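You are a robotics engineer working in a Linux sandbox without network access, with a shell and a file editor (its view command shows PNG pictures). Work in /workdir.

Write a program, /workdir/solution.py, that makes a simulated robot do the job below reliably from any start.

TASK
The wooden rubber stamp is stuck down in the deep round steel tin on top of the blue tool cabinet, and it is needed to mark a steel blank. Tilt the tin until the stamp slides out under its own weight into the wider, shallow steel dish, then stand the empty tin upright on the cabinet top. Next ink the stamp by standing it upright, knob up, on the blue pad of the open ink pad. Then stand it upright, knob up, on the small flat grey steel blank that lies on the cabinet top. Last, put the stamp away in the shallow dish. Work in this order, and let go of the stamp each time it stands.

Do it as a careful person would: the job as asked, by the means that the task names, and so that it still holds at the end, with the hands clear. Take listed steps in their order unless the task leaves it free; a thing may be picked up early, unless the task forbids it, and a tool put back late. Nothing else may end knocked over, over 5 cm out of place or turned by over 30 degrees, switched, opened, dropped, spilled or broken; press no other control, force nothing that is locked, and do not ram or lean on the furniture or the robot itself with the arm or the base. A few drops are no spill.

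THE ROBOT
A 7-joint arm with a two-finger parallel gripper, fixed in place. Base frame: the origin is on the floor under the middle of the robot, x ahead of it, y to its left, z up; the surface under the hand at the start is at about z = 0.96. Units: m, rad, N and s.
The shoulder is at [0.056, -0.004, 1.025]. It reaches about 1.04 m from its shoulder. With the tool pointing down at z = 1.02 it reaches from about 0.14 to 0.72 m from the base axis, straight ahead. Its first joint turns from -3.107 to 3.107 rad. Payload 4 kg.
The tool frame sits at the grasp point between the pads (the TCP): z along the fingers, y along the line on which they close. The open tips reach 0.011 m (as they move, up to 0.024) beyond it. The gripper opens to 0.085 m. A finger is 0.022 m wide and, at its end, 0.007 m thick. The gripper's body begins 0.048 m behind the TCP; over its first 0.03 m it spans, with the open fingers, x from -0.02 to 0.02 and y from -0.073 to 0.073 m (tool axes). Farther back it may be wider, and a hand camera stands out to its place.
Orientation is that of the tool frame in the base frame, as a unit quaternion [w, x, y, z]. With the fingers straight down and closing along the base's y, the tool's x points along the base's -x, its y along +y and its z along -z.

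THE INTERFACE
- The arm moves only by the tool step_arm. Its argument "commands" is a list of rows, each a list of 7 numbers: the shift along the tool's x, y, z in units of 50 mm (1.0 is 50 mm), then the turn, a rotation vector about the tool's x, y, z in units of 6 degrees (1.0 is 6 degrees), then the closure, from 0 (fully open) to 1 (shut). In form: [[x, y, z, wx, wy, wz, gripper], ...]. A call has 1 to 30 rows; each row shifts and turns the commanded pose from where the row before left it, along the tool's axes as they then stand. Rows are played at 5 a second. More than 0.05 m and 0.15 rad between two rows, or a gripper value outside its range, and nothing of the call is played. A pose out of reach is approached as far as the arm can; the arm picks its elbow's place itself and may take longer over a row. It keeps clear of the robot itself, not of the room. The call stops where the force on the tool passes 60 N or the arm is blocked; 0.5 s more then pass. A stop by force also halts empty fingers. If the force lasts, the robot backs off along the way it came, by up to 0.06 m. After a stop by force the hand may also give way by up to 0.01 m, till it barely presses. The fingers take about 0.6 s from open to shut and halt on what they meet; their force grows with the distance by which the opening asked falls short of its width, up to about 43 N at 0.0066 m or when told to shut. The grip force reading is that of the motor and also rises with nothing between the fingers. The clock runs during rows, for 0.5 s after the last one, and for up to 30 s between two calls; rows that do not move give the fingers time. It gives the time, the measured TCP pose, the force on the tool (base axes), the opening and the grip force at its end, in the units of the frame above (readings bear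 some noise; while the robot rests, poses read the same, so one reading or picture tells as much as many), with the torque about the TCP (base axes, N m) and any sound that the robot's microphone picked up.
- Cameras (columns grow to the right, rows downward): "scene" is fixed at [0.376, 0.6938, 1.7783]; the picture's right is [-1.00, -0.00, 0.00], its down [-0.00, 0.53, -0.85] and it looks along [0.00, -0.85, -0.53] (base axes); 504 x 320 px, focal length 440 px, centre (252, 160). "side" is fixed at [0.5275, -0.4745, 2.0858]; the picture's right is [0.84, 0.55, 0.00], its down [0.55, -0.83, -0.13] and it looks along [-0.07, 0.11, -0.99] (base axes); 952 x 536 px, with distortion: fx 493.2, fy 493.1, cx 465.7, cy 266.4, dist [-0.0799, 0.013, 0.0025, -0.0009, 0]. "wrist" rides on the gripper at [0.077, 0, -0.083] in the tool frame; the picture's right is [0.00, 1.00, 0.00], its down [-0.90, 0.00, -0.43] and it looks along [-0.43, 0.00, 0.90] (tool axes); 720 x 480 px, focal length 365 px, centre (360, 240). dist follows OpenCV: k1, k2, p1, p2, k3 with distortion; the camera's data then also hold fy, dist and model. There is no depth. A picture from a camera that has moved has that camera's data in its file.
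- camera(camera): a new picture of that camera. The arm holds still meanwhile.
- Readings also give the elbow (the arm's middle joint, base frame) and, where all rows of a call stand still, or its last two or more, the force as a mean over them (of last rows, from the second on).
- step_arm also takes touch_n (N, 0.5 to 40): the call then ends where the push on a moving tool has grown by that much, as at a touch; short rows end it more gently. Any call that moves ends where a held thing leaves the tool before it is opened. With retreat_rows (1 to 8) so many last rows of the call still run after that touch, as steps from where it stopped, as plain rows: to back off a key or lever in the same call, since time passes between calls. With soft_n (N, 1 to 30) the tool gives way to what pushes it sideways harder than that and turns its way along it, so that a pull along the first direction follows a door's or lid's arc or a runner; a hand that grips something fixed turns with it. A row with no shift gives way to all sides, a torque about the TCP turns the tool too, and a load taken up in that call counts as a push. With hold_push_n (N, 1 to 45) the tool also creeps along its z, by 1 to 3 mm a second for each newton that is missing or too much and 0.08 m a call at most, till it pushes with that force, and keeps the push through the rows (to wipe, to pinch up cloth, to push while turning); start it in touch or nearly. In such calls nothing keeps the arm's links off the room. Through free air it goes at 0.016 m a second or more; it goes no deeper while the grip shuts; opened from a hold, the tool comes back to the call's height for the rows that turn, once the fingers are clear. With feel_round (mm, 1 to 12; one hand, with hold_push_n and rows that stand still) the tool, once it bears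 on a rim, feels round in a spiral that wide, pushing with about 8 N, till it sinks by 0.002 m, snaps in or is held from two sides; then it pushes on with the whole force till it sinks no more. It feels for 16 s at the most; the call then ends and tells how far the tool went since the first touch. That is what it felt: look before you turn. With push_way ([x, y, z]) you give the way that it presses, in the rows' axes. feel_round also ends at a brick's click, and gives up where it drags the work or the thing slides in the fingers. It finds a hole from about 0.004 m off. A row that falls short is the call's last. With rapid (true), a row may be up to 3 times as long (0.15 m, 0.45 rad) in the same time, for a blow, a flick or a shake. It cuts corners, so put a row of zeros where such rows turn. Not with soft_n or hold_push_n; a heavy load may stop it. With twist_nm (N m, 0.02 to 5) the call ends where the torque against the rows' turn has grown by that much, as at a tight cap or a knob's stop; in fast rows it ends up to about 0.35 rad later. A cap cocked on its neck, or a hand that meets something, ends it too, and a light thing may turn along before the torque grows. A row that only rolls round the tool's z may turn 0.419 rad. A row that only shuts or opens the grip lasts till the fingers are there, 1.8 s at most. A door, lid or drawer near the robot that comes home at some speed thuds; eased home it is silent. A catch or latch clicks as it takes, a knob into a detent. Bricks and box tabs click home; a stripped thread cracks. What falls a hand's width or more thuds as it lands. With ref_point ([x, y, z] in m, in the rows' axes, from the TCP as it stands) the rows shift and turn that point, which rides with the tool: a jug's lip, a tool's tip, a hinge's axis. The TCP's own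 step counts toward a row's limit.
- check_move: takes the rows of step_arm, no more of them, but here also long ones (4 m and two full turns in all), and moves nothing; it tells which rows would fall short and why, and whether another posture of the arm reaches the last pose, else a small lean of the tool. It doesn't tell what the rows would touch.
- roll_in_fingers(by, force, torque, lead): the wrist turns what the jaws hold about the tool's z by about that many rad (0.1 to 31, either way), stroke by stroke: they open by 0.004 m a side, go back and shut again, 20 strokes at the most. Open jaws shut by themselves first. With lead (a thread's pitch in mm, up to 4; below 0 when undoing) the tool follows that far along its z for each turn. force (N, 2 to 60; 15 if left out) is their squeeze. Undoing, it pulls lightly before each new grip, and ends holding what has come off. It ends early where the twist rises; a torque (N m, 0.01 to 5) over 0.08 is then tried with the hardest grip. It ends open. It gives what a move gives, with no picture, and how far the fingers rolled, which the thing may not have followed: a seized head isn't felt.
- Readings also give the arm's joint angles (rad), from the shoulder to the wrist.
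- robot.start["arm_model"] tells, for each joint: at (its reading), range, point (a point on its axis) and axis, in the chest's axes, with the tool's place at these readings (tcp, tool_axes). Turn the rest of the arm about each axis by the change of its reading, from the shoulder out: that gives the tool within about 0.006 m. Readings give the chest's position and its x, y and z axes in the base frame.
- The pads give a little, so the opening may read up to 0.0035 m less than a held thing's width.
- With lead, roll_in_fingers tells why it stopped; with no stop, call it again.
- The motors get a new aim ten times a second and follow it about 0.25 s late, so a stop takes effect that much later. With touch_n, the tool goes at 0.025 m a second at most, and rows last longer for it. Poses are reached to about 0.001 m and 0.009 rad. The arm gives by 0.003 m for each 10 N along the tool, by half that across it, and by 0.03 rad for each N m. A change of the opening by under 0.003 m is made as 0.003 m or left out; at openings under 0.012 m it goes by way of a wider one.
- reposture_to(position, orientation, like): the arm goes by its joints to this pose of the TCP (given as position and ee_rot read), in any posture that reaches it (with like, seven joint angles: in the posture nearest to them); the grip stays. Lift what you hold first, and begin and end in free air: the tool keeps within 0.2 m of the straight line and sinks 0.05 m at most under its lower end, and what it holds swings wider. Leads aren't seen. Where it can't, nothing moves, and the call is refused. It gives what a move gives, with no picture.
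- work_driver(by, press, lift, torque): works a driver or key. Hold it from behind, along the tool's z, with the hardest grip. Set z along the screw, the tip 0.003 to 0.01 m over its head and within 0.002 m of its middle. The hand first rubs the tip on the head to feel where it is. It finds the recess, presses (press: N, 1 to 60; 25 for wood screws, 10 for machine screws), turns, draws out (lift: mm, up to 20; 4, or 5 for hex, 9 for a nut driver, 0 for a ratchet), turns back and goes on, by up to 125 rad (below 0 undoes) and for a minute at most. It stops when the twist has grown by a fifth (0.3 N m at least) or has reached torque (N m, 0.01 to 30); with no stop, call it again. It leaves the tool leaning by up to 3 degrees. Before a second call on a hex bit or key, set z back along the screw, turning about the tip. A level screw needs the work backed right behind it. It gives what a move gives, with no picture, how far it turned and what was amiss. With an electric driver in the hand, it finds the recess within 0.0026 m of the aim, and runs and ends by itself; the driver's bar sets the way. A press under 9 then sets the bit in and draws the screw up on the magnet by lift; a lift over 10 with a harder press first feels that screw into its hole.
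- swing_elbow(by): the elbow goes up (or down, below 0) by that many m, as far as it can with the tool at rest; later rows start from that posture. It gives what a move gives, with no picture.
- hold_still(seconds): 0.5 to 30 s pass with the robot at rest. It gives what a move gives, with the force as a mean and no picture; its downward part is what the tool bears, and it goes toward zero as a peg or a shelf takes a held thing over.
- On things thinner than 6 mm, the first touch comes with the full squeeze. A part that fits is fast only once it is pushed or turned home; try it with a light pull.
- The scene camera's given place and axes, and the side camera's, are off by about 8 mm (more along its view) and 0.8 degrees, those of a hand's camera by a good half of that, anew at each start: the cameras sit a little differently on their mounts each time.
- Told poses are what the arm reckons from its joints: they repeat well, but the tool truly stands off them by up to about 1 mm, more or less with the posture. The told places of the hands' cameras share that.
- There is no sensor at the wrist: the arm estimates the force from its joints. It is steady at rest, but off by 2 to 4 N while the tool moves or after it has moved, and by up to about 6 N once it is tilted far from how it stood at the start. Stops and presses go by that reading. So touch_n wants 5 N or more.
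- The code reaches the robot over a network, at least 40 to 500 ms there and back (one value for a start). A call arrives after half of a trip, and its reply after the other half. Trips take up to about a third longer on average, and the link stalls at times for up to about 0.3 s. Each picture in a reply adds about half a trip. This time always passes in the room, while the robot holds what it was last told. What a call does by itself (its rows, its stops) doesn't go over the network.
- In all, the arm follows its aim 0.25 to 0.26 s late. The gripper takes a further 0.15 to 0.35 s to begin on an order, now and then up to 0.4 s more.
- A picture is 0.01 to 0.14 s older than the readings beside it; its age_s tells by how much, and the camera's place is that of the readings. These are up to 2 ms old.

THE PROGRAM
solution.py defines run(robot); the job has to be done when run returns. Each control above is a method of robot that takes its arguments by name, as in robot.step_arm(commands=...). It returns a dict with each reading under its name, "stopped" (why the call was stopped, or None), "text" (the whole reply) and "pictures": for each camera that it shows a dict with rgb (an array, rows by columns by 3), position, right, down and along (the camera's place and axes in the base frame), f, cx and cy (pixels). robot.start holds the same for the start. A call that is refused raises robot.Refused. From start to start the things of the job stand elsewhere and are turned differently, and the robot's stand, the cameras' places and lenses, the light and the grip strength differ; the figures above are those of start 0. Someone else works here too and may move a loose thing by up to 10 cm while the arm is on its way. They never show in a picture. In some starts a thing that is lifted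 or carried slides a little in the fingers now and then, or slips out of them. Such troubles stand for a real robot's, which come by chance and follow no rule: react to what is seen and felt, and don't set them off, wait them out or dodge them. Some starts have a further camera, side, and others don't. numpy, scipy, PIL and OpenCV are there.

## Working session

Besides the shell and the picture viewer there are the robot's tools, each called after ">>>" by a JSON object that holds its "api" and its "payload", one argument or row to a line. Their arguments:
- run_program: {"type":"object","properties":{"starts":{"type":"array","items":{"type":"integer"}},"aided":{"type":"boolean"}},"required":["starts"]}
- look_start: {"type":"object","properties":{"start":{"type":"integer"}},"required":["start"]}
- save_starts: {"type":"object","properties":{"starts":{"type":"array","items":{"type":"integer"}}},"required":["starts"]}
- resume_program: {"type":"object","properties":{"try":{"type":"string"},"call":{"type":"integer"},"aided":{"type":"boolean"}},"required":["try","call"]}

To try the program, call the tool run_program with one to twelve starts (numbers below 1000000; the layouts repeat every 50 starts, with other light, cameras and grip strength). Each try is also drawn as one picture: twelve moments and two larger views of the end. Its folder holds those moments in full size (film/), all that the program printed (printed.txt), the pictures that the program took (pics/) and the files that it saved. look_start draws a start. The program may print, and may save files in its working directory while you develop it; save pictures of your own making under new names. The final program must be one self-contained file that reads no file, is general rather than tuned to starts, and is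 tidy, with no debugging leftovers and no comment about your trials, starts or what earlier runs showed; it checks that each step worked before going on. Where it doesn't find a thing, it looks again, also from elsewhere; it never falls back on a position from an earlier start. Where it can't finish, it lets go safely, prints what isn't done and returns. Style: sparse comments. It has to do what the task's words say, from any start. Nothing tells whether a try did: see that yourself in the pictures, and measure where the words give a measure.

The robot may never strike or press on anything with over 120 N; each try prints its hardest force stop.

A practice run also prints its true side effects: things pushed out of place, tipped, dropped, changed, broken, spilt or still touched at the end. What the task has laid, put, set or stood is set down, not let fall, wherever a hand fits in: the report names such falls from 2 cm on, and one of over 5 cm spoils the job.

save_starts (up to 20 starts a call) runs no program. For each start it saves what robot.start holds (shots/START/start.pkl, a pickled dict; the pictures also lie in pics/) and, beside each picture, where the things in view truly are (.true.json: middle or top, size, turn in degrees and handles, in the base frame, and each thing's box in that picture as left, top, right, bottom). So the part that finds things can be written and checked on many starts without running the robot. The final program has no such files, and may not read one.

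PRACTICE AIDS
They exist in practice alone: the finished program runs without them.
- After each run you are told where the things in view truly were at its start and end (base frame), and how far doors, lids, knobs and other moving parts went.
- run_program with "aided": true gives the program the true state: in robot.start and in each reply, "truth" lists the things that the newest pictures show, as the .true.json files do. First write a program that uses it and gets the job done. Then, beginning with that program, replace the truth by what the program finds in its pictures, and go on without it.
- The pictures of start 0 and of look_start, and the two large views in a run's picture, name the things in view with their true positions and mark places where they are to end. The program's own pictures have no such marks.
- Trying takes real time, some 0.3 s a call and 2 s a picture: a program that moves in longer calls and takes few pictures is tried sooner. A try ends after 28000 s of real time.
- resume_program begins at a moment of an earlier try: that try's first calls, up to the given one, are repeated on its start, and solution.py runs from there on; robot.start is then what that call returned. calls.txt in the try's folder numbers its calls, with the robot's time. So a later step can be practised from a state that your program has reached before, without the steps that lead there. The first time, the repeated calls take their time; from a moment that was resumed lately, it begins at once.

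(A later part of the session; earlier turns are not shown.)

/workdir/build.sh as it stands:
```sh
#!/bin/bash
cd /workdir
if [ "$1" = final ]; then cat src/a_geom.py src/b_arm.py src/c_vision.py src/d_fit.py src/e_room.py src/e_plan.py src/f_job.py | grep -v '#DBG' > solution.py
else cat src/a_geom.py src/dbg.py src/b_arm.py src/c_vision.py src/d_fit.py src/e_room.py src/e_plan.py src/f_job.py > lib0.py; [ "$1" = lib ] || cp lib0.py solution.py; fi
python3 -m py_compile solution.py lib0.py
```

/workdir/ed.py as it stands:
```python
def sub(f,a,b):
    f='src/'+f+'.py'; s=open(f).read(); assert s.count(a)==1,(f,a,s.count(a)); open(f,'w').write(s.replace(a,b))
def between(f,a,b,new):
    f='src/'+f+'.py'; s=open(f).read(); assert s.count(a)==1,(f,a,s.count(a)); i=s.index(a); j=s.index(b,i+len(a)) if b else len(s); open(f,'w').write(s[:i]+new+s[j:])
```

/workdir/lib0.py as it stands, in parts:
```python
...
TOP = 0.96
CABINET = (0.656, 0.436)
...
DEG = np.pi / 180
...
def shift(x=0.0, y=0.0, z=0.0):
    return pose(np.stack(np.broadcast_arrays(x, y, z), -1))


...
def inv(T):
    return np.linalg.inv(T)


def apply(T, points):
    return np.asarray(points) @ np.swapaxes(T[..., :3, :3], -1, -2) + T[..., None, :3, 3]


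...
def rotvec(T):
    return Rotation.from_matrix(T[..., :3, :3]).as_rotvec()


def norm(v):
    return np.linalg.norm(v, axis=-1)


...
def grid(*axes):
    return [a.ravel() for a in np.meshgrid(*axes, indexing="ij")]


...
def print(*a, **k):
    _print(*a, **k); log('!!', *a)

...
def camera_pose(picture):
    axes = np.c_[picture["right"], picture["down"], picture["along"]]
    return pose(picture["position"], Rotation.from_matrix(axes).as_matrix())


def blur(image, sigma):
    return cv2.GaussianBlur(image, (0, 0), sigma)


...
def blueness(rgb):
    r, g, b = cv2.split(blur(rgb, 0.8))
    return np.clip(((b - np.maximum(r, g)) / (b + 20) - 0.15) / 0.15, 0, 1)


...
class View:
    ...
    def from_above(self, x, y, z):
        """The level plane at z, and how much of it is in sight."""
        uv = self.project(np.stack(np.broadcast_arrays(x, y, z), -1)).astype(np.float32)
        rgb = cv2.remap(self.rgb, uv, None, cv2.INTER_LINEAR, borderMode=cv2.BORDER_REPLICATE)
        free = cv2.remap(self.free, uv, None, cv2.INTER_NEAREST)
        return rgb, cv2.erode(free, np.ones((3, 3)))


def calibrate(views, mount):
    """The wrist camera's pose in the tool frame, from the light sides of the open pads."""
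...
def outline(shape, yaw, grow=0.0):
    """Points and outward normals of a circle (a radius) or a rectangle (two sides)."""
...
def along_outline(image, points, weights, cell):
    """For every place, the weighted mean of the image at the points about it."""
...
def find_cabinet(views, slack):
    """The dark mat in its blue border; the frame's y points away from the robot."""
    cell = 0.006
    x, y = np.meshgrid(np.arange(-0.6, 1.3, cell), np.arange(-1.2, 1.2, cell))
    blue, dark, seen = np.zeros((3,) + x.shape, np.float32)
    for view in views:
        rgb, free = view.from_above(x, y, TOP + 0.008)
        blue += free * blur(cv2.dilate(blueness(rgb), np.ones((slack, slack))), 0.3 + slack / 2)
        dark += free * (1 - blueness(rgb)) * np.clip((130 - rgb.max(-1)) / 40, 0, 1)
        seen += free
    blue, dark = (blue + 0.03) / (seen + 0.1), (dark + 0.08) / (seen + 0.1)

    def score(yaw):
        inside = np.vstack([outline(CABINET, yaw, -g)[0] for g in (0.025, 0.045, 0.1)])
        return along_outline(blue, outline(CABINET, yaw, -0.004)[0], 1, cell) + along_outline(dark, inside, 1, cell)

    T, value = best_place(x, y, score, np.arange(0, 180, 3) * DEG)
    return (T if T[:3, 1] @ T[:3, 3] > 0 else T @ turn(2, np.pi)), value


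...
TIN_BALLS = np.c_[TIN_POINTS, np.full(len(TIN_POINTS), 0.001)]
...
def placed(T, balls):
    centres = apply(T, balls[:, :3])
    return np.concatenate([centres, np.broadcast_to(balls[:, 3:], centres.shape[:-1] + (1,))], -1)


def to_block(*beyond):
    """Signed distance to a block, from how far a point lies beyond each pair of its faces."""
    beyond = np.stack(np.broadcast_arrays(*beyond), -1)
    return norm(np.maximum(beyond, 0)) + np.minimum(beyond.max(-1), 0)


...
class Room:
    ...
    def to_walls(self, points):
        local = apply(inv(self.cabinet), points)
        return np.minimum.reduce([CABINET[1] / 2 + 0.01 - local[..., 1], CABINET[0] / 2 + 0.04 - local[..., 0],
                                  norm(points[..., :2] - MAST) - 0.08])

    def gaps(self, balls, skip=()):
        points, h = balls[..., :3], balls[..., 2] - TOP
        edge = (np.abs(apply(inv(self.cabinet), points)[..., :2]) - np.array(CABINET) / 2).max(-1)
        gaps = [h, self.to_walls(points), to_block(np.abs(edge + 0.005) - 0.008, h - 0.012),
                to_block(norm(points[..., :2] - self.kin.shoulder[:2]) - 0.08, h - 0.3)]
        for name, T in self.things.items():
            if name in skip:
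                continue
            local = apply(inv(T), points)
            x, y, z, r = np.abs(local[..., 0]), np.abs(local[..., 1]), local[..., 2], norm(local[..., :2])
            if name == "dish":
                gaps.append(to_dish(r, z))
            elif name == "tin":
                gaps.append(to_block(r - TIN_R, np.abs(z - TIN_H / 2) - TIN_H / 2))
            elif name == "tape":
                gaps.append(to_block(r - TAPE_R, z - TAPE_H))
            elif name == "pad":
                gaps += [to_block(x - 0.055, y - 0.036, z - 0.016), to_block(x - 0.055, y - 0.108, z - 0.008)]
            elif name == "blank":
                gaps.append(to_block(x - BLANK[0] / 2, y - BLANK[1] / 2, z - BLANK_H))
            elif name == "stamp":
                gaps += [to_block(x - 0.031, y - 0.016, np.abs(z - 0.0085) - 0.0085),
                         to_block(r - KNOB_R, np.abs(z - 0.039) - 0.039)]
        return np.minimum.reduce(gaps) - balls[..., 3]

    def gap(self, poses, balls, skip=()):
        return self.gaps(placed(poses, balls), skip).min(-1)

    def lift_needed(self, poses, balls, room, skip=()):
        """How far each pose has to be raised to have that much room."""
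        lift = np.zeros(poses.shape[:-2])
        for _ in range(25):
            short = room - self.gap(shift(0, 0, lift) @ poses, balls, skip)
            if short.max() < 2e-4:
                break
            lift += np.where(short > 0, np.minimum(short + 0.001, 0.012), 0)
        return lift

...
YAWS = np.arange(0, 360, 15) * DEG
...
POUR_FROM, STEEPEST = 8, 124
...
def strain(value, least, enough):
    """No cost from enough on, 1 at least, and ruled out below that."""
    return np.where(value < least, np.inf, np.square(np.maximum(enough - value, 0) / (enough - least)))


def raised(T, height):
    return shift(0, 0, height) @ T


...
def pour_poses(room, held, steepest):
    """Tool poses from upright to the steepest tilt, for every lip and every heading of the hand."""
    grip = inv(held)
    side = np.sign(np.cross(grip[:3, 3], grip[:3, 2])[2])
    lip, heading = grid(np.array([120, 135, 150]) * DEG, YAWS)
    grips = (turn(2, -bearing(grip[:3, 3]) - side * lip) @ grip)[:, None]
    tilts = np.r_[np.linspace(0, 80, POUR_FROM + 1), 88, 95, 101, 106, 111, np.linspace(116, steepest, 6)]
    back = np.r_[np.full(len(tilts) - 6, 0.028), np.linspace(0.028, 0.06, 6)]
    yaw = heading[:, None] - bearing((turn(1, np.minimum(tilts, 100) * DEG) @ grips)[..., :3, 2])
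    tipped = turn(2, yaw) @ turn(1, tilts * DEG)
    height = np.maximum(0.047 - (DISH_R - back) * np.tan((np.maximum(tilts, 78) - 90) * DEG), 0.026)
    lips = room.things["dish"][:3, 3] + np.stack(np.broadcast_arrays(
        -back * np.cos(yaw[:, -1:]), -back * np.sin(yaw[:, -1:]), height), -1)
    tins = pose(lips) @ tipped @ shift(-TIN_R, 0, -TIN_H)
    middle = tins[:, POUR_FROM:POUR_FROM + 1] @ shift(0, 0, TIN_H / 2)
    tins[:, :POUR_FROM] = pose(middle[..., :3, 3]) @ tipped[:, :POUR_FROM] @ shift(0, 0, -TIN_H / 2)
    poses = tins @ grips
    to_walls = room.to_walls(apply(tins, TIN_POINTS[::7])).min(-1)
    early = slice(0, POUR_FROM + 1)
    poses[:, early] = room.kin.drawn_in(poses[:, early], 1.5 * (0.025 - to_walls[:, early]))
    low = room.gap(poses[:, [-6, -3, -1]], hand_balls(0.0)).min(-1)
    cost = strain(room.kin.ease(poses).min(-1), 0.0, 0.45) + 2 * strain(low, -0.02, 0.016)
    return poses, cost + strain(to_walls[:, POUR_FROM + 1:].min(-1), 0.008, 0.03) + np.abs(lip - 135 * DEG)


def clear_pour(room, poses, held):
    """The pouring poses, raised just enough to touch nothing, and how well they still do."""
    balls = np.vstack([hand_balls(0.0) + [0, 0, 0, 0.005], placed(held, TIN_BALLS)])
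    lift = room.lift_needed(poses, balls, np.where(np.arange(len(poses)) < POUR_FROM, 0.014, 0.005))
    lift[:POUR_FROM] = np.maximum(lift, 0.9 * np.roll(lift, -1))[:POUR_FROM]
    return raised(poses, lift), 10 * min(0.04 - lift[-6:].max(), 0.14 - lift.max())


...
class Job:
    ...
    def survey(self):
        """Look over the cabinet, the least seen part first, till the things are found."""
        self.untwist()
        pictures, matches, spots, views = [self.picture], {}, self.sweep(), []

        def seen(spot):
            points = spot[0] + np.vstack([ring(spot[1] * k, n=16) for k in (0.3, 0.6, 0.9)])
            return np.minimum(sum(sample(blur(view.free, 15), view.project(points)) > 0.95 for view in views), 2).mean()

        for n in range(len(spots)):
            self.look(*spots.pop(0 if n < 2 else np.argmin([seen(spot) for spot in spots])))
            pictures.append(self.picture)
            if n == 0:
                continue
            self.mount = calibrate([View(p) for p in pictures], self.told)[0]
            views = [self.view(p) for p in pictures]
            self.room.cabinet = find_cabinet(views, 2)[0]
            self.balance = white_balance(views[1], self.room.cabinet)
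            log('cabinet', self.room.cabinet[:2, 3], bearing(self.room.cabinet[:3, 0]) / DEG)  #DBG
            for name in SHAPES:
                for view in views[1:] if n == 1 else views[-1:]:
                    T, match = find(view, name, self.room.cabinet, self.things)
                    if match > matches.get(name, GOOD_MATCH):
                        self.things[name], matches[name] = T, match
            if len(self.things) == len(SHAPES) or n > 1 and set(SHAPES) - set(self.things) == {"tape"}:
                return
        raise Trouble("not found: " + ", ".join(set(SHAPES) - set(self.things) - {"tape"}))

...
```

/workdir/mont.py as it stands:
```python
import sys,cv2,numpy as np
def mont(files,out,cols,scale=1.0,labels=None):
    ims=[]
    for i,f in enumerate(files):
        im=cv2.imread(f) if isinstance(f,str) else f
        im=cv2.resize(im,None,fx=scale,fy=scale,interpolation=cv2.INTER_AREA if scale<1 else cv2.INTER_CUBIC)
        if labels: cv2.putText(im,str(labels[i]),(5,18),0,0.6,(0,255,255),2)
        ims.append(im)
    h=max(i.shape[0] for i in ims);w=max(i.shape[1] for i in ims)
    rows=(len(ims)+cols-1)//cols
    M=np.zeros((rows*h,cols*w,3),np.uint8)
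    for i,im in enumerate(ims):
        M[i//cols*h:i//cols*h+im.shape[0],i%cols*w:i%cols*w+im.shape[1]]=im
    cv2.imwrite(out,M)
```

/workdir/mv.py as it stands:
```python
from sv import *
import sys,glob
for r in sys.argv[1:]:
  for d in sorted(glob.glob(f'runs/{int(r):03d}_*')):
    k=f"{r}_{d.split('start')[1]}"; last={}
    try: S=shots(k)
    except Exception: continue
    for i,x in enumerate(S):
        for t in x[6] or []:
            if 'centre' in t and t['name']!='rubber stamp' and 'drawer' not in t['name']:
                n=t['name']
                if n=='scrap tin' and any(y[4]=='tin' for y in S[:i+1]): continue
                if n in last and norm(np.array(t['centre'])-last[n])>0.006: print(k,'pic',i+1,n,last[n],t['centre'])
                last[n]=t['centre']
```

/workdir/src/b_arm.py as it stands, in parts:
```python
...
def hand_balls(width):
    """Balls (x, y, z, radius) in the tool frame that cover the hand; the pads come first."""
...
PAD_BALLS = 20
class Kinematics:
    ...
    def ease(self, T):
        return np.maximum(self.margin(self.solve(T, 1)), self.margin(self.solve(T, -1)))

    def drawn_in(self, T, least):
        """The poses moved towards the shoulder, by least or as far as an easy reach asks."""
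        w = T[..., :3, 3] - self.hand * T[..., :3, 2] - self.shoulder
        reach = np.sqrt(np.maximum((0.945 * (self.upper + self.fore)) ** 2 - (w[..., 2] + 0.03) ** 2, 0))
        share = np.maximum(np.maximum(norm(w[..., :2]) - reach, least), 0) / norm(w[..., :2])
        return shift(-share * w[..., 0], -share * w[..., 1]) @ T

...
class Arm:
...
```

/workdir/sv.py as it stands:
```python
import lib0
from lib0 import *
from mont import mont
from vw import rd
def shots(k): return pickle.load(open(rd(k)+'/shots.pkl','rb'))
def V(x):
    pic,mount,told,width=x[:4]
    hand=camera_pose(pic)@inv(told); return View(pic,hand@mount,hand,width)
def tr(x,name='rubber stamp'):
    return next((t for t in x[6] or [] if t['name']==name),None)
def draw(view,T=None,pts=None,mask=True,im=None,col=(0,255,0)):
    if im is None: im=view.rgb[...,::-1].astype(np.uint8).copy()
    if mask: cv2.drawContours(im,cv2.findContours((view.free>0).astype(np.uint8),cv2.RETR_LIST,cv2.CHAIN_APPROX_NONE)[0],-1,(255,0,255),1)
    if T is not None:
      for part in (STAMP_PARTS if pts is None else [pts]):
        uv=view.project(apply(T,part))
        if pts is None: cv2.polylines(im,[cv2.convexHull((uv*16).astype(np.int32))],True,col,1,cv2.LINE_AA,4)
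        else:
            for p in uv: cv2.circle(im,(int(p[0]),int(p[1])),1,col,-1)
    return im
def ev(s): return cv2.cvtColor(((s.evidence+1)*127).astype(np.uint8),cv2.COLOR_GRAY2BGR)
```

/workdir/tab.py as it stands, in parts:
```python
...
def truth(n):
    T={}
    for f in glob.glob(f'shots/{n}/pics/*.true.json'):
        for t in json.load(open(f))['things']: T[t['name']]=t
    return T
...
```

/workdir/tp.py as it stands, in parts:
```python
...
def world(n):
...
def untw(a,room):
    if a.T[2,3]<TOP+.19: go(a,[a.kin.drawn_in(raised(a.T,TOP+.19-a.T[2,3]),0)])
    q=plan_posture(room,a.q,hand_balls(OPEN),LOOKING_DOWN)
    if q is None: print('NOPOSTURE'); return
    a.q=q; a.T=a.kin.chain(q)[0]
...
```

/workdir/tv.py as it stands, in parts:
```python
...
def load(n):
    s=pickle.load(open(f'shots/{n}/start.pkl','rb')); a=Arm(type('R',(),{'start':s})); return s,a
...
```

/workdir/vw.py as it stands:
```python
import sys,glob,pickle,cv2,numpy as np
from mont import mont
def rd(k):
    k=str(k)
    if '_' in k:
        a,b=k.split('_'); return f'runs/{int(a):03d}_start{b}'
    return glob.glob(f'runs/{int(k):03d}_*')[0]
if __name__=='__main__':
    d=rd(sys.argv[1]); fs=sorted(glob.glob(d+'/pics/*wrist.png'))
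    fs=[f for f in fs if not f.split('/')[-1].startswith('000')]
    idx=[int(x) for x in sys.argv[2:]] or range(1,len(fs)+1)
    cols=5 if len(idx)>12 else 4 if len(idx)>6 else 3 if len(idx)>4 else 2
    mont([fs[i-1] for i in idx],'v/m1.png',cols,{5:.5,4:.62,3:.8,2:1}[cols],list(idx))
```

View /workdir/v/m1.png

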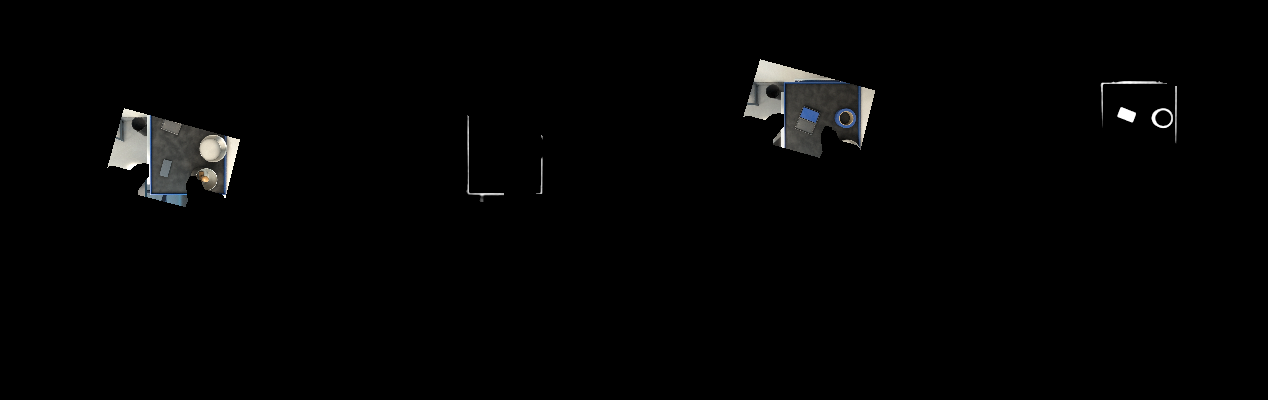

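```bash
cd /workdir && export OMP_NUM_THREADS=1 OPENBLAS_NUM_THREADS=1 && ls shots | wc -l && cat tab.py | head -20 && cat > t31.py <<'EOF'
from sv import *
import sys, json, glob, os
from tab import truth
lib0.log=lambda *a:None
def fc(views, slack, pb, pd, true):
    cell = 0.006
    x, y = np.meshgrid(np.arange(-0.6, 1.3, cell), np.arange(-1.2, 1.2, cell))
    blue, dark, seen = np.zeros((3,) + x.shape, np.float32)
    for view in views:
        rgb, free = view.from_above(x, y, TOP + 0.008)
        blue += free * blur(cv2.dilate(blueness(rgb), np.ones((slack, slack))), 0.3 + slack / 2)
        dark += free * (1 - blueness(rgb)) * np.clip((130 - rgb.max(-1)) / 40, 0, 1)
        seen += free
    blue, dark = (blue + .1*pb) / (seen + 0.1), (dark + .1*pd) / (seen + 0.1)
    far=np.hypot(x-true[0],y-true[1])>0.08
    def score(yaw):
        inside = np.vstack([outline(CABINET, yaw, -g)[0] for g in (0.025, 0.045, 0.1)])
        return along_outline(blue, outline(CABINET, yaw, -0.004)[0], 1, cell) + along_outline(dark, inside, 1, cell)
    ss=np.array([score(yw) for yw in np.arange(0, 180, 3) * DEG]).max(0)
    i=ss.argmax()
    return f'{np.hypot(x.flat[i]-true[0],y.flat[i]-true[1])*1000:4.0f} {ss[~far].max():.2f}/{ss[far].max():.2f}'
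def one(n):
    s=pickle.load(open(f'shots/{n}/start.pkl','rb')); a=Arm(type('R',(),{'start':s})); c=truth(n)['tool cabinet top']['top']
    P=s['pictures']; told=inv(a.T)@camera_pose(P['wrist']); m=calibrate([View(P['wrist'])],told)[0]
    vs=[View(P['wrist'],a.T@m,a.T),View(P['scene'])]
    return f'{n} '+' | '.join(fc(vs,4,pb,pd,c) for pb,pd in ((.3,.8),(.2,.6),(.1,.5)))
def two(d):
    n=int(d.split('start')[1]); S=pickle.load(open(d+'/shots.pkl','rb')); c=truth(n%50)['tool cabinet top']['top']
    vs=[V(x) for x in S[:2]]
    return f'{d} '+' | '.join(fc(vs,sl,pb,pd,c) for sl,pb,pd in ((2,.3,.8),(2,.2,.6),(3,.2,.6)))
if __name__=='__main__':
    from multiprocessing import Pool
    with Pool(2) as P:
        for o in P.imap(one,sorted(map(int,os.listdir('shots')))): print(o)
        for o in P.imap(two,sorted(glob.glob('runs/01[234]_*'))): print(o)
EOF
time python3 t31.py; rm -f log.txt
```

```text
50
import pickle,json,glob,os,sys
import numpy as np
def truth(n):
    T={}
    for f in glob.glob(f'shots/{n}/pics/*.true.json'):
        for t in json.load(open(f))['things']: T[t['name']]=t
    return T
if __name__=='__main__':
  for n in sorted(int(x) for x in os.listdir('shots')):
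    s=pickle.load(open(f'shots/{n}/start.pkl','rb'))
    T=truth(n)
    g=lambda k: T[k].get('centre',T[k].get('top'))[:2] if k in T else None
    d=np.array(g('steel parts dish'))-g('scrap tin')
    print(n,np.round(s['position'][:2],2),len(s['pictures']),'cab',g('tool cabinet top'),T['tool cabinet top']['yaw'],'tin',g('scrap tin'),'dish',g('steel parts dish'),'%.3f %d'%(np.hypot(*d),np.degrees(np.arctan2(d[1],d[0]))),'pad',g('ink pad'),'bl',g('short steel blank'),[k for k in T if k not in('tool cabinet top','scrap tin','steel parts dish','ink pad','short steel blank','rubber stamp','top tool cabinet drawer')], len({str(T[k]['size']) for k in T if 'size' in T[k]}&{'[0.11, 0.11, 0.075]','[0.15, 0.146, 0.042]','[0.062, 0.032, 0.078]','[0.11, 0.144, 0.016]','[0.1, 0.05, 0.008]'}))
0   20 1.45/1.24 |   20 1.43/1.22 |   20 1.41/1.21
1   15 1.48/1.25 |   15 1.46/1.23 |   15 1.45/1.21
2   31 1.32/1.16 |   31 1.30/1.14 |   31 1.29/1.13
3    4 1.44/1.24 |    4 1.40/1.17 |    4 1.37/1.15
4    4 1.41/1.24 |    4 1.38/1.22 |    4 1.37/1.21
5   18 1.26/1.16 |   18 1.20/1.03 |   18 1.16/1.00
6   15 1.44/1.33 |   15 1.42/1.31 |   15 1.41/1.30
7   15 1.23/1.13 |   15 1.21/1.02 |   15 1.20/1.00
8   17 1.31/1.12 |   17 1.29/1.10 |   17 1.28/1.08
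9   11 1.40/1.25 |   11 1.38/1.23 |   11 1.37/1.21
10   21 1.33/1.21 |   21 1.27/1.09 |   21 1.22/1.03
11    4 1.30/1.16 |    6 1.26/1.09 |    6 1.24/1.06
12   13 1.31/1.18 |   13 1.29/1.11 |   13 1.27/1.06
13   27 1.23/1.10 |   27 1.21/1.00 |   27 1.19/0.99
14   28 1.40/1.23 |   28 1.34/1.15 |   28 1.29/1.11
15    3 1.47/1.25 |    3 1.45/1.23 |    3 1.44/1.22
16   10 1.15/1.12 |   10 1.13/1.06 |   10 1.11/1.05
17   16 1.40/1.17 |   19 1.36/1.11 |   19 1.34/1.07
18   12 1.45/1.21 |   12 1.43/1.19 |   12 1.42/1.18
19    3 1.48/1.30 |    3 1.46/1.28 |    3 1.44/1.26
20   11 1.44/1.26 |   11 1.42/1.24 |   11 1.41/1.23
21   11 1.50/1.33 |   11 1.48/1.31 |   11 1.47/1.30
22    6 1.30/1.13 |    6 1.28/1.10 |    6 1.26/1.09
23   17 1.34/1.17 |   22 1.29/1.11 |   22 1.26/1.08
24   21 1.55/1.27 |   21 1.53/1.25 |   21 1.51/1.23
25   14 1.15/1.11 |   14 1.12/0.97 |   14 1.11/0.96
26    8 1.41/1.20 |    8 1.39/1.18 |    8 1.38/1.17
27    8 1.40/1.27 |    8 1.37/1.23 |    8 1.36/1.20
28   18 1.33/1.20 |   18 1.29/1.14 |   18 1.26/1.13
29   41 1.34/1.27 |   41 1.28/1.19 |   41 1.24/1.13
30   10 1.40/1.22 |   16 1.38/1.19 |   16 1.37/1.16
31    8 1.40/1.26 |    8 1.34/1.17 |    8 1.30/1.13
32   10 1.19/1.10 |   10 1.17/1.01 |   10 1.16/1.00
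33   16 1.51/1.27 |   16 1.47/1.20 |   16 1.44/1.16
34   17 1.35/1.23 |   22 1.32/1.17 |   22 1.29/1.12
35    8 1.46/1.29 |    8 1.43/1.27 |    8 1.42/1.25
36   20 1.34/1.20 |   20 1.32/1.14 |   20 1.30/1.09
37   10 1.33/1.15 |   10 1.30/1.13 |   10 1.28/1.11
38   22 1.29/1.13 |   22 1.26/1.11 |   22 1.25/1.08
39    2 1.26/1.13 |    2 1.23/1.11 |    2 1.22/1.09
40   18 1.38/1.19 |   18 1.35/1.15 |   18 1.32/1.14
41   11 1.63/1.41 |   11 1.61/1.39 |   11 1.60/1.38
42   16 1.26/1.12 |   16 1.24/1.08 |   16 1.23/1.06
43    6 1.55/1.31 |    6 1.52/1.27 |    6 1.50/1.24
44    6 1.39/1.29 |    6 1.34/1.25 |    6 1.31/1.22
45   13 1.26/1.16 |   18 1.22/1.12 |   18 1.19/1.10
46    8 1.37/1.19 |    8 1.35/1.17 |    8 1.33/1.16
47   16 1.29/1.22 |   21 1.23/1.18 |   21 1.20/1.15
48    2 1.46/1.24 |    2 1.44/1.20 |    2 1.42/1.17
49    9 1.29/1.16 |    9 1.26/1.13 |    9 1.23/1.12
runs/012_start0    7 1.33/1.21 |   12 1.29/1.15 |    7 1.36/1.19
runs/012_start1    4 1.37/1.24 |    4 1.33/1.14 |    6 1.37/1.17
runs/012_start3    8 1.39/1.26 |    8 1.34/1.16 |    3 1.40/1.19
runs/012_start4   11 1.25/1.14 |   11 1.20/1.04 |    4 1.23/1.05
runs/012_start5    2 1.30/1.14 |    2 1.26/1.07 |    2 1.31/1.10
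runs/012_start6    8 1.27/1.17 |    8 1.20/1.06 |    8 1.24/1.08
runs/012_start7    2 1.33/1.19 |    2 1.30/1.07 |    2 1.35/1.10
runs/012_start8    6 1.41/1.19 |    6 1.38/1.11 |    4 1.42/1.14
runs/013_start10    4 1.33/1.17 |    4 1.29/1.06 |    6 1.35/1.10
runs/013_start11    4 1.18/1.11 |    4 1.12/0.98 |    6 1.17/1.01
runs/013_start12    7 1.35/1.23 |    7 1.30/1.14 |    7 1.34/1.16
runs/013_start13    6 1.29/1.13 |    6 1.26/1.06 |   11 1.31/1.11
runs/013_start14    2 1.39/1.17 |    2 1.37/1.14 |    2 1.44/1.18
runs/013_start15    4 1.39/1.23 |    4 1.35/1.16 |    6 1.40/1.19
runs/013_start16    4 1.37/1.23 |    4 1.33/1.14 |    4 1.37/1.17
runs/013_start17    4 1.44/1.17 |    4 1.41/1.08 |    4 1.42/1.10
runs/013_start18    7 1.42/1.25 |    7 1.37/1.16 |    6 1.41/1.19
runs/013_start19   11 1.40/1.23 |   11 1.35/1.12 |    4 1.39/1.15
runs/013_start20    6 1.30/1.19 |    6 1.25/1.07 |    6 1.31/1.11
runs/013_start9    8 1.30/1.18 |    8 1.25/1.10 |    8 1.31/1.14
runs/014_start11    4 1.25/1.17 |    4 1.20/1.07 |    6 1.26/1.09
runs/014_start14    2 1.43/1.19 |    2 1.41/1.15 |    2 1.47/1.19
runs/014_start21    9 1.42/1.19 |    9 1.37/1.11 |    3 1.44/1.16
runs/014_start22    7 1.28/1.17 |    4 1.25/1.03 |    4 1.31/1.06
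runs/014_start23    3 1.25/1.11 |    3 1.21/0.97 |    3 1.27/1.01
runs/014_start26    6 1.27/1.21 |    6 1.22/1.11 |    4 1.28/1.14
runs/014_start37    6 1.42/1.24 |    6 1.39/1.18 |    6 1.43/1.22
runs/014_start41    4 1.44/1.25 |    4 1.40/1.20 |    4 1.42/1.23
runs/014_start42    8 1.15/1.13 |    8 1.11/0.97 |    9 1.15/0.99
runs/014_start45    2 1.31/1.20 |    2 1.27/1.14 |    2 1.32/1.19
runs/014_start48    7 1.43/1.26 |    7 1.38/1.19 |    4 1.45/1.23
runs/014_start49    6 1.25/1.14 |    6 1.20/1.05 |    3 1.26/1.09
real	1m28.815s
user	2m46.991s
sys	0m6.971s
```

```bash
cd /workdir && export OMP_NUM_THREADS=1 OPENBLAS_NUM_THREADS=1 && python3 - <<'EOF'
from ed import *
sub('c_vision','(blue + 0.03) / (seen + 0.1), (dark + 0.08) / (seen + 0.1)','(blue + 0.02) / (seen + 0.1), (dark + 0.06) / (seen + 0.1)')
sub('f_job','find_cabinet(views, 2)','find_cabinet(views, 3)')
EOF
./build.sh lib; cat > t32.py <<'EOF'
from sv import *
from tp import world,untw
import sys
k=sys.argv[1]; n=int(k.split('_')[1])%50
S=shots(k)
a,room,view=world(n); room.things.pop('tin'); untw(a,room)
for idx in map(int,sys.argv[2:]):
    held=S[idx-1][5]
    print('pic',idx,'held',np.round(inv(held)[:3,3],4),np.round(rotvec(inv(held))/DEG))
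    poses,cost=pour_poses(room,held,STEEPEST)
    lip, heading = grid(np.array([120, 135, 150]), YAWS/DEG)
    for i in np.argsort(cost)[:12]:
        if not np.isfinite(cost[i]): break
        balls = np.vstack([hand_balls(0.0) + [0, 0, 0, 0.005], placed(held, TIN_BALLS)])
        path,merit=clear_pour(room,poses[i],held)
        lift=path[:,2,3]-poses[i][:,2,3]
        g=room.gaps(placed(poses[i][-6:],balls)); w=np.unravel_index(g.argmin(),g.shape)
        print(lip[i],round(heading[i]),'cost %.2f merit %.2f'%(cost[i],merit),'ease %.2f'%room.kin.ease(path).min(),'lift',np.round(lift*1000).astype(int), 'ball',np.round(balls[w[1]],3), 'wall',np.round(room.to_walls(apply(path,balls[:,:3])).min(),3))
EOF
python3 t32.py 14_26 6 9 11 15; rm -f log.txt
```

```text
pic 6 held [-0.0305 -0.0417  0.0761] [146. -35.  72.]
135 300 cost 0.04 merit -1.60 ease -0.20 lift [  2   9  15  16  17  92 270 300   4   3   3   3   4   4   3   3   4   4
   5   4] ball [ 0.009 -0.086  0.057  0.001] wall 0.023
150 300 cost 0.28 merit 0.23 ease 0.37 lift [  2   9  14  18  20 106 117  16   3   3   3   3   4   4   2   3   4   4
   5   4] ball [ 0.005 -0.093  0.051  0.001] wall 0.027
150 315 cost 0.64 merit 0.35 ease 0.22 lift [ 3  9 14 18 20 22 23 16  3  3  3  3  4  4  2  3  4  4  5  4] ball [ 0.005 -0.093  0.051  0.001] wall 0.019
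135 285 cost 0.88 merit -2.60 ease -0.20 lift [  2   9  15  17  21  23 270 300 244 239 206 188 256 300 300 300 300 300
 300 300] ball [ 0.006  0.062 -0.08   0.013] wall 0.0
135 315 cost 0.93 merit 0.35 ease 0.30 lift [ 2  9 13 15 12 18 20 18  2  3  3  3  4  4  3  3  4  4  5  4] ball [ 0.009 -0.086  0.057  0.001] wall 0.01
120 300 cost 1.00 merit -1.72 ease -0.20 lift [  0   7  13  16  17  13  18 270 300 300 300 264 229 196 165 174 183 193
 202 212] ball [ 0.006  0.062 -0.08   0.013] wall -0.0
150 285 cost 1.03 merit -2.60 ease -0.20 lift [  2   9  14  18  20 182 259 288  37 128 176 218 300 300 300 300 300 246
 181 113] ball [ 0.083  0.    -0.1    0.026] wall 0.015
120 285 cost 2.20 merit -2.60 ease -0.20 lift [  0   7  15  19  21   0   9  10   3 300 300 300 300 300 300 300 300 300
 300 300] ball [ 0.006  0.062 -0.08   0.013] wall -0.011
pic 9 held [-0.0285 -0.042   0.0781] [151. -38.  63.]
135 300 cost 0.07 merit -1.60 ease -0.20 lift [  2   9  11  12  17 270 300 300   4   3   3   3   4   4   3   3   4   4
   5   4] ball [ 0.012 -0.086  0.055  0.001] wall 0.023
150 300 cost 0.33 merit -1.60 ease -0.20 lift [  3   9  14 136 270 300 259 106   3   3   3   3   4   4   2   3   4   4
   5   4] ball [ 0.002 -0.098  0.044  0.001] wall 0.026
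135 285 cost 0.60 merit -2.60 ease -0.20 lift [  2   9  13  16  21 226 270 300 300 284 254 240 280 300 300 300 300 300
 278 255] ball [ 0.006  0.062 -0.08   0.013] wall 0.004
150 315 cost 0.97 merit 0.35 ease 0.23 lift [ 2  8 13 78 86 20 23 18  2  3  3  3  4  4  2  3  4  4  5  4] ball [ 0.002 -0.098  0.044  0.001] wall 0.015
120 300 cost 1.02 merit -1.60 ease -0.20 lift [  1   9  10  18  20  20 270 300 288 300 237 134  91  52   2  27  41  54
  66  79] ball [ 0.015 -0.078  0.059  0.001] wall 0.005
150 285 cost 1.04 merit -2.60 ease -0.20 lift [  3   9  14  17 238 270 300 300 155 218 255 288 300 300 300 300 300 272
 214 155] ball [ 0.083  0.    -0.1    0.026] wall 0.015
120 285 cost 1.81 merit -2.60 ease -0.20 lift [  0   9  14  16   9  11  15 270 300 300 300 300 300 300 300 300 300 300
 300 300] ball [ 0.006  0.062 -0.08   0.013] wall -0.007
pic 11 held [-0.0282 -0.0414  0.0784] [153. -38.  58.]
135 300 cost 0.18 merit -1.60 ease -0.20 lift [  2   8   9  14  16 270 300 238   4   3   3   3   4   4   3   3   4   4
   5   9] ball [ 0.016 -0.085  0.054  0.001] wall 0.022
150 300 cost 0.39 merit -1.60 ease -0.20 lift [  3   9  13 270 300 300 300 117   3   3   3   3   4   4   2   3   4   4
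   5   4] ball [ 0.006 -0.098  0.044  0.001] wall 0.024
135 285 cost 0.52 merit -2.60 ease -0.20 lift [  2   9  12  17  21 270 300 300 280 249 215 199 229 264 300 300 291 271
 251 230] ball [ 0.006  0.062 -0.08   0.013] wall 0.006
150 285 cost 0.90 merit -2.60 ease -0.20 lift [  3   9  14  17 270 300 300 300 177 220 245 270 300 300 300 300 287 237
 185 132] ball [ 0.083  0.    -0.1    0.026] wall 0.017
120 300 cost 1.22 merit -1.60 ease -0.20 lift [  1   8  10  15  19  21 270 300  96 300 188  82  33   4   2   3   4   4
   5  23] ball [ 0.02  -0.077  0.057  0.001] wall 0.004
150 315 cost 1.34 merit 0.35 ease 0.08 lift [ 2  6 50 88 97 19 21 18  5  3  3  3  4  4  2  3  4  4  5  4] ball [ 0.006 -0.098  0.044  0.001] wall 0.01
120 285 cost 1.65 merit -2.60 ease -0.20 lift [  0   9  14  16   3  17  92 270 300 300 300 300 300 300 300 300 300 300
 300 300] ball [ 0.006  0.062 -0.08   0.013] wall -0.006
pic 15 held [-0.0316 -0.04    0.0851] [158. -42.  53.]
135 285 cost 0.52 merit -2.60 ease -0.20 lift [  2   8  15  16  19  86 270 300 300 264 214 221 257 289 300 300 300 290
 279 269] ball [ 0.006  0.062 -0.08   0.013] wall 0.006
150 300 cost 0.56 merit -1.60 ease -0.20 lift [  3   5   6  10 270 300 300 141   4   3   3   3   4   4   3   3   4   4
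   4   4] ball [ 0.006 -0.062 -0.08   0.013] wall 0.022
135 300 cost 0.72 merit -0.63 ease -0.20 lift [  3   4  14  18  20 183 203 182   4   3   3   3   4   4   2   3   4   4
   5   4] ball [ 0.017 -0.085  0.061  0.001] wall 0.012
150 285 cost 0.90 merit -2.60 ease -0.20 lift [  2   7   9  15 214 270 300 300 300 300 300 300 300 300 300 300 300 274
 239 202] ball [ 0.083  0.    -0.1    0.026] wall 0.011
120 285 cost 1.62 merit -2.60 ease -0.20 lift [  2   8   9   0   7  20 270 300 300 300 300 300 300 300 300 300 300 300
 300 300] ball [ 0.006  0.062 -0.08   0.013] wall -0.009
```

```bash
cd /workdir && export OMP_NUM_THREADS=1 OPENBLAS_NUM_THREADS=1 && python3 mv.py 14; python3 - <<'EOF'
from ed import *
sub('e_room','''        gaps = [h, self.to_walls(points), to_block(np.abs(edge + 0.005) - 0.008, h - 0.012),
                to_block(norm(points[..., :2] - self.kin.shoulder[:2]) - 0.08, h - 0.3)]
''','''        gaps = [h, to_block(np.abs(edge + 0.005) - 0.008, h - 0.012),
                to_block(norm(points[..., :2] - self.kin.shoulder[:2]) - 0.08, h - 0.3)]
        if "walls" not in skip:
            gaps.append(self.to_walls(points))
''')
sub('e_room','short = room - self.gap(shift(0, 0, lift) @ poses, balls, skip)','short = room - self.gap(shift(0, 0, lift) @ poses, balls, ["walls", *skip])')
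sub('e_plan','''lip, heading = grid(np.array([120, 135, 150]) * DEG, YAWS)''','''lip, heading = grid(np.array([120, 135, 150, 165]) * DEG, np.arange(0, 360, 7.5) * DEG)''')
between('e_plan','''    to_walls = room.to_walls(apply(tins''','''def clear_pour''','''    balls = placed(poses, np.vstack([hand_balls(0.0)[PAD_BALLS + 12:], placed(held, TIN_BALLS[::7])]))
    to_walls = (room.to_walls(balls[..., :3]) - balls[..., 3]).min(-1)
    early = slice(0, POUR_FROM)
    poses[:, early] = room.kin.drawn_in(poses[:, early], 1.5 * (0.025 - to_walls[:, early]))
    low = room.gap(poses[:, [-6, -3, -1]], hand_balls(0.0), ["walls"]).min(-1)
    cost = strain(room.kin.ease(poses).min(-1), 0.0, 0.45) + 2 * strain(low, -0.02, 0.016)
    return poses, cost + strain(to_walls[:, POUR_FROM:].min(-1), 0.005, 0.03) + np.abs(lip - 135 * DEG)


''')
sub('e_plan','''    return raised(poses, lift), 10 * min(0.04 - lift[-6:].max(), 0.14 - lift.max())''',
'''    path = raised(poses, lift)
    to_walls = room.to_walls(apply(path[POUR_FROM:], balls[:, :3])) - balls[:, 3]
    return path, 10 * min(0.04 - lift[-6:].max(), 0.14 - lift.max(), 3 * to_walls.min() + 0.02)''')
EOF
./build.sh lib; sed -i 's/lip, heading = grid(np.array(\[120, 135, 150\]), YAWS\/DEG)/lip, heading = grid(np.array([120, 135, 150,165]), np.arange(0,360,7.5))/' t32.py; python3 t32.py 14_26 6 15 | cut -c1-200; time python3 tp.py > tp2.txt; cut -c1-110 tp2.txt; grep -c FAIL tp2.txt; rm -f log.txt
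```

```text
pic 6 held [-0.0305 -0.0417  0.0761] [146. -35.  72.]
135 308 cost 0.19 merit 0.35 ease 0.43 lift [ 2  9 15 16 15 20 22 18  4  3  3  3  4  4  3  3  4  4  5  4] ball [ 0.009 -0.086  0.057  0.001] wall 0.021
150 300 cost 0.28 merit 0.35 ease 0.45 lift [ 2  9 14 18 20 22 22 16  3  3  3  3  4  4  2  3  4  4  5  4] ball [ 0.005 -0.093  0.051  0.001] wall 0.027
150 308 cost 0.34 merit 0.35 ease 0.34 lift [ 2  9 14 18 20 21 23 16  3  3  3  3  4  4  2  3  4  4  5  4] ball [ 0.005 -0.093  0.051  0.001] wall 0.026
135 300 cost 0.38 merit 0.35 ease 0.53 lift [ 2  9 15 16 17 20 23 17  4  3  3  3  4  4  3  3  4  4  5  4] ball [ 0.009 -0.086  0.057  0.001] wall 0.023
165 300 cost 0.58 merit 0.35 ease 0.35 lift [ 2  8 13 17 20 22 21 16  4  3  3  3  4  4  3  3  4  4  5  4] ball [-0.004 -0.103  0.038  0.001] wall 0.029
150 315 cost 0.61 merit 0.35 ease 0.22 lift [ 2  9 13 16 18 21 23 16  3  3  3  3  4  4  2  3  4  4  5  4] ball [ 0.005 -0.093  0.051  0.001] wall 0.023
165 315 cost 0.65 merit 0.35 ease 0.30 lift [ 2  8 13 17 20 22 21 16  4  3  3  3  4  4  3  3  4  4  5  4] ball [-0.004 -0.103  0.038  0.001] wall 0.025
165 322 cost 0.72 merit 0.35 ease 0.36 lift [ 2  7 10 14 18 20 22 16  4  3  3  3  4  4  3  3  4  4  5  4] ball [-0.004 -0.103  0.038  0.001] wall 0.02
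165 308 cost 0.73 merit 0.35 ease 0.25 lift [ 2  8 13 17 20 22 21 16  4  3  3  3  4  4  3  3  4  4  5  4] ball [-0.004 -0.103  0.038  0.001] wall 0.027
135 315 cost 0.81 merit 0.35 ease 0.30 lift [ 2  9 13 14 13 17 19 19  4  3  3  3  4  4  3  3  4  4  5  4] ball [ 0.009 -0.086  0.057  0.001] wall 0.01
150 292 cost 0.90 merit 0.35 ease 0.54 lift [ 2  9 14 18 20 22 21 15  3  3  3  3  4  4  2  3  4  4  5  4] ball [ 0.005 -0.093  0.051  0.001] wall 0.028
150 322 cost 0.99 merit 0.35 ease 0.23 lift [ 3  7 10 13 17 21 23 18  3  3  3  3  4  4  2  3  4  4  5  4] ball [ 0.005 -0.093  0.051  0.001] wall 0.011
pic 15 held [-0.0316 -0.04    0.0851] [158. -42.  53.]
150 300 cost 0.57 merit 0.36 ease 0.35 lift [ 3  5  6 12 17 20 23 18  4  3  3  3  4  4  3  3  4  4  4  4] ball [ 0.006 -0.062 -0.08   0.013] wall 0.022
135 300 cost 0.71 merit 0.35 ease 0.39 lift [ 3  4 14 18 20 21 22 20  3  3  3  3  4  4  2  3  4  4  5  4] ball [ 0.017 -0.085  0.061  0.001] wall 0.012
135 292 cost 1.00 merit 0.27 ease 0.48 lift [ 2  6 14 18 21 23 23 18  3  3  3  3  4  4  2  3  4  4  6  7] ball [ 0.083  0.    -0.1    0.026] wall 0.015
150 292 cost 1.06 merit 0.34 ease 0.44 lift [ 2  7  8 13 20 22 23 17  4  3  3  3  4  4  3  3  4  4  4  4] ball [ 0.006 -0.062 -0.08   0.013] wall 0.026
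150 308 cost 1.16 merit 0.36 ease 0.25 lift [ 2  3  4 11 15 19 21 18  4  3  3  3  4  4  3  3  4  4  4  4] ball [ 0.006 -0.062 -0.08   0.013] wall 0.011
165 300 cost 1.79 merit 0.18 ease 0.30 lift [ 3  8 12 14 16 21 23 16  3  3  3  3  4  4  6 12 15 15 17 22] ball [ 0.    0.   -0.31  0.06] wall 0.025
165 308 cost 1.91 merit 0.18 ease 0.32 lift [ 3  7  9 10 15 20 23 17  3  3  3  3  4  4  6 12 15 15 17 22] ball [ 0.    0.   -0.31  0.06] wall 0.018
165 292 cost 2.14 merit 0.18 ease 0.39 lift [ 3  9 12 14 18 20 22 16  3  3  3  3  4  4  6 12 15 15 17 22] ball [ 0.    0.   -0.31  0.06] wall 0.027
165 315 cost 2.29 merit 0.18 ease 0.35 lift [ 1  4  5  8 13 19 21 20  3  3  3  3  4  4  6 12 15 15 17 22] ball [ 0.    0.   -0.31  0.06] wall 0.006
0: pinch[170/1 c0.35 k0.1] pour[83/1 c0.35 k0.1] lip29,42 dir88 set[375/1 c0.47 k0.2] d10 | p0[30/1 c0.27 k3.6
1: pinch[190/1 c0.28 k0.2] pour[97/1 c0.30 k0.1] lip29,42 dir-121 set[410/1 c0.48 k0.7] d21 | p0[91/1 c0.41 k2
2: pinch[185/1 c0.35 k0.1] pour[91/1 c0.35 k0.1] lip29,42 dir80 set[421/1 c0.42 k0.4] d45 | p0[129/4 c0.17 k2.
3: pinch[174/1 c0.28 k0.2] pour[90/1 c0.28 k0.1] lip29,42 dir-127 set[369/1 c0.40 k0.7] d55 | p0[90/1 c0.31 k2
4: pinch[186/1 c0.33 k0.2] pour[90/1 c0.35 k0.1] lip29,42 dir77 set[424/1 c0.41 k0.6] d15 | p0[102/1 c0.26 k2.
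5: pinch[165/1 c0.35 k0.1] pour[79/1 c0.35 k0.1] lip29,42 dir84 set[373/1 c0.48 k0.2] d17 | p2[252/1 c0.26 k2.
6: pinch[168/1 c0.35 k0.2] pour[81/1 c0.35 k0.1] lip29,42 dir71 set[379/1 c0.37 k0.4] d30 | p0[124/1 c0.26 k2.
7: pinch[188/1 c0.35 k0.2] pour[96/1 c0.35 k0.0] lip29,42 dir-89 set[330/1 c0.49 k1.0] d28 | p0[178/2 c0.21 k2
8: pinch[49/1 c0.30 k0.3] pour[31/1 c0.32 k0.1] lip29,42 dir109 set[419/1 c0.40 k0.2] d10 | p2[1217/1 c0.44 k1
9: pinch[190/1 c0.35 k0.1] pour[93/1 c0.35 k0.1] lip29,42 dir75 set[397/1 c0.49 k0.2] d22 | p0[84/3 c0.18 k2.3
10: pinch[70/1 c0.35 k0.2] pour[29/1 c0.35 k0.1] lip29,42 dir-84 set[411/1 c0.46 k0.8] d30 | p0[166/1 c0.39 k1
11: pinch[74/1 c0.34 k0.2] pour[42/1 c0.34 k0.1] lip29,42 dir100 set[421/1 c0.40 k0.4] d25 | p0[163/1 c0.43 k1
12: pinch[88/1 c0.34 k0.2] pour[47/1 c0.34 k0.1] lip29,42 dir100 set[412/1 c0.40 k0.6] d18 | p0[220/1 c0.45 k1
13: pinch[163/1 c0.35 k0.1] pour[79/1 c0.35 k0.1] lip29,42 dir87 set[390/1 c0.49 k0.4] d36 | p2[990/1 c0.33 k2
14: pinch[72/1 c0.25 k0.3] pour[47/1 c0.31 k0.1] lip29,42 dir109 set[372/1 c0.47 k0.4] d30 | p0[4/5 c0.12 k5.7
15: pinch[154/1 c0.34 k0.2] pour[73/1 c0.35 k0.1] lip29,42 dir93 set[393/1 c0.49 k0.4] d33 | p0[105/1 c0.44 k2
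16: pinch[177/1 c0.35 k0.2] pour[87/1 c0.35 k0.1] lip29,42 dir87 set[423/1 c0.45 k0.7] d15 | p0[116/1 c0.43 k2
17: pinch[70/1 c0.35 k0.2] pour[32/1 c0.35 k0.1] lip29,42 dir-80 set[415/1 c0.44 k0.7] d13 | p0[72/1 c0.25 k3.
18: pinch[188/1 c0.32 k0.3] pour[91/1 c0.34 k0.1] lip29,42 dir67 set[377/1 c0.42 k0.6] d57 | p0[56/1 c0.27 k3.
19: pinch[163/1 c0.35 k0.2] pour[79/1 c0.35 k0.1] lip29,42 dir93 set[395/1 c0.48 k0.6] d60 | p0[130/1 c0.48 k1
20: pinch[181/1 c0.35 k0.2] pour[88/1 c0.35 k0.1] lip29,42 dir85 set[408/1 c0.43 k0.3] d23 | p0[240/1 c0.34 k1
21: pinch[179/3 c0.18 k0.4] pour[92/3 c0.18 k0.1] lip29,42 dir-114 set[388/1 c0.38 k0.5] d23 | p0[35/1 c0.26 k
22: pinch[184/1 c0.35 k0.2] pour[95/1 c0.35 k0.0] lip29,42 dir-92 set[285/1 c0.41 k2.6] d220 | p0[39/1 c0.47 k
23: pinch[47/1 c0.31 k0.3] pour[31/1 c0.33 k0.1] lip29,42 dir105 set[393/1 c0.51 k0.3] d27 | p0[199/1 c0.40 k1
24: pinch[184/1 c0.34 k0.2] pour[89/1 c0.33 k0.1] lip29,42 dir72 set[388/6 c0.20 k1.3] d50 | p0[132/11 c0.06 k
25: pinch[183/1 c0.34 k0.2] pour[88/1 c0.35 k0.1] lip29,42 dir75 set[399/1 c0.41 k0.7] d13 | p0[59/6 c0.14 k2.
26: pinch[18/1 c0.28 k0.4] pour[15/1 c0.28 k0.3] lip29,42 dir124 set[409/1 c0.39 k0.3] d11 | p2[246/14 c0.01 k
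27: pinch[184/1 c0.35 k0.1] pour[90/1 c0.35 k0.1] lip29,42 dir84 set[430/1 c0.42 k0.4] d4 | p0[161/1 c0.46 k1.
28: pinch[142/1 c0.35 k0.2] pour[69/1 c0.35 k0.1] lip29,42 dir95 set[421/1 c0.52 k0.7] d27 | p0[118/1 c0.40 k1
29: pinch[186/1 c0.32 k0.2] pour[96/1 c0.35 k0.0] lip29,42 dir-96 set[395/1 c0.46 k0.2] d13 | p0[238/1 c0.43 k
30: pinch[174/1 c0.34 k0.2] pour[85/1 c0.35 k0.1] lip29,42 dir92 set[431/1 c0.41 k0.3] d27 | p0[186/1 c0.47 k1
31: pinch[182/1 c0.35 k0.2] pour[95/1 c0.35 k0.1] lip29,42 dir-85 set[402/1 c0.50 k0.5] d38 | p0[111/1 c0.25 k
32: pinch[182/1 c0.35 k0.2] pour[93/1 c0.35 k0.0] lip29,42 dir-90 set[304/1 c0.48 k0.9] d10 | p0[85/2 c0.33 k2
33: pinch[178/1 c0.35 k0.1] pour[87/1 c0.35 k0.1] lip29,42 dir84 set[405/1 c0.47 k0.6] d53 | p0[49/1 c0.22 k3.
34: pinch[151/1 c0.25 k0.1] pour[76/1 c0.35 k0.1] lip29,42 dir67 set[413/1 c0.40 k0.3] d16 | p0[78/5 c0.15 k2.
35: pinch[154/1 c0.34 k0.2] pour[79/1 c0.35 k0.0] lip29,42 dir-87 set[343/1 c0.37 k0.5] d7 | p0[260/3 c0.32 k1
36: pinch[185/1 c0.35 k0.2] pour[89/1 c0.35 k0.1] lip29,42 dir71 set[350/1 c0.45 k0.6] d61 | p0[150/1 c0.20 k2
37: pinch[186/1 c0.35 k0.1] pour[90/1 c0.35 k0.1] lip29,42 dir74 set[365/1 c0.52 k0.5] d50 | p0[10/8 c0.11 k4.
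38: pinch[154/1 c0.30 k0.3] pour[77/1 c0.35 k0.1] lip29,42 dir63 set[396/1 c0.44 k0.3] d28 | p0[253/1 c0.41 k1
39: pinch[177/1 c0.34 k0.1] pour[86/1 c0.35 k0.1] lip29,42 dir93 set[347/1 c0.44 k0.9] d25 | p0[141/1 c0.42 k1
40: pinch[149/1 c0.32 k0.2] pour[72/1 c0.34 k0.1] lip29,42 dir99 set[383/1 c0.48 k0.4] d35 | p0[16/3 c0.18 k4.
41: pinch[124/1 c0.31 k0.2] pour[63/1 c0.31 k0.1] lip29,42 dir68 set[335/1 c0.31 k0.1] d6 | p0[81/1 c0.21 k2.9
42: pinch[44/1 c0.33 k0.2] pour[28/1 c0.33 k0.1] lip29,42 dir108 set[413/1 c0.37 k0.5] d14 | p0[20/1 c0.32 k4.
43: pinch[187/1 c0.35 k0.2] pour[91/1 c0.35 k0.1] lip29,42 dir77 set[426/1 c0.42 k0.4] d12 | p0[190/1 c0.30 k1
44: pinch[163/1 c0.34 k0.1] pour[79/1 c0.35 k0.1] lip29,42 dir93 set[396/1 c0.48 k0.5] d31 | p0[88/5 c0.15 k2.
45: pinch[163/1 c0.35 k0.1] pour[79/1 c0.35 k0.1] lip29,42 dir86 set[365/1 c0.50 k0.2] d20 | p1[227/4 c0.16 k3
46: pinch[185/1 c0.35 k0.2] pour[90/1 c0.35 k0.1] lip29,42 dir78 set[425/1 c0.37 k0.8] d12 | p0[152/1 c0.31 k2
47: pinch[181/1 c0.35 k0.2] pour[93/1 c0.35 k0.1] lip29,42 dir-96 set[375/1 c0.54 k0.4] d7 | p0[173/5 c0.16 k2
48: pinch[205/1 c0.35 k0.2] pour[103/1 c0.35 k0.1] lip29,42 dir68 set[259/1 c0.54 k0.9] d65 | p0[258/1 c0.48 k
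49: pinch[15/1 c0.30 k0.6] pour[9/1 c0.30 k0.4] lip29,42 dir121 set[411/1 c0.42 k0.5] d29 | p0[207/1 c0.45 k1.
0
real	0m52.986s
user	1m42.018s
sys	0m1.464s
```

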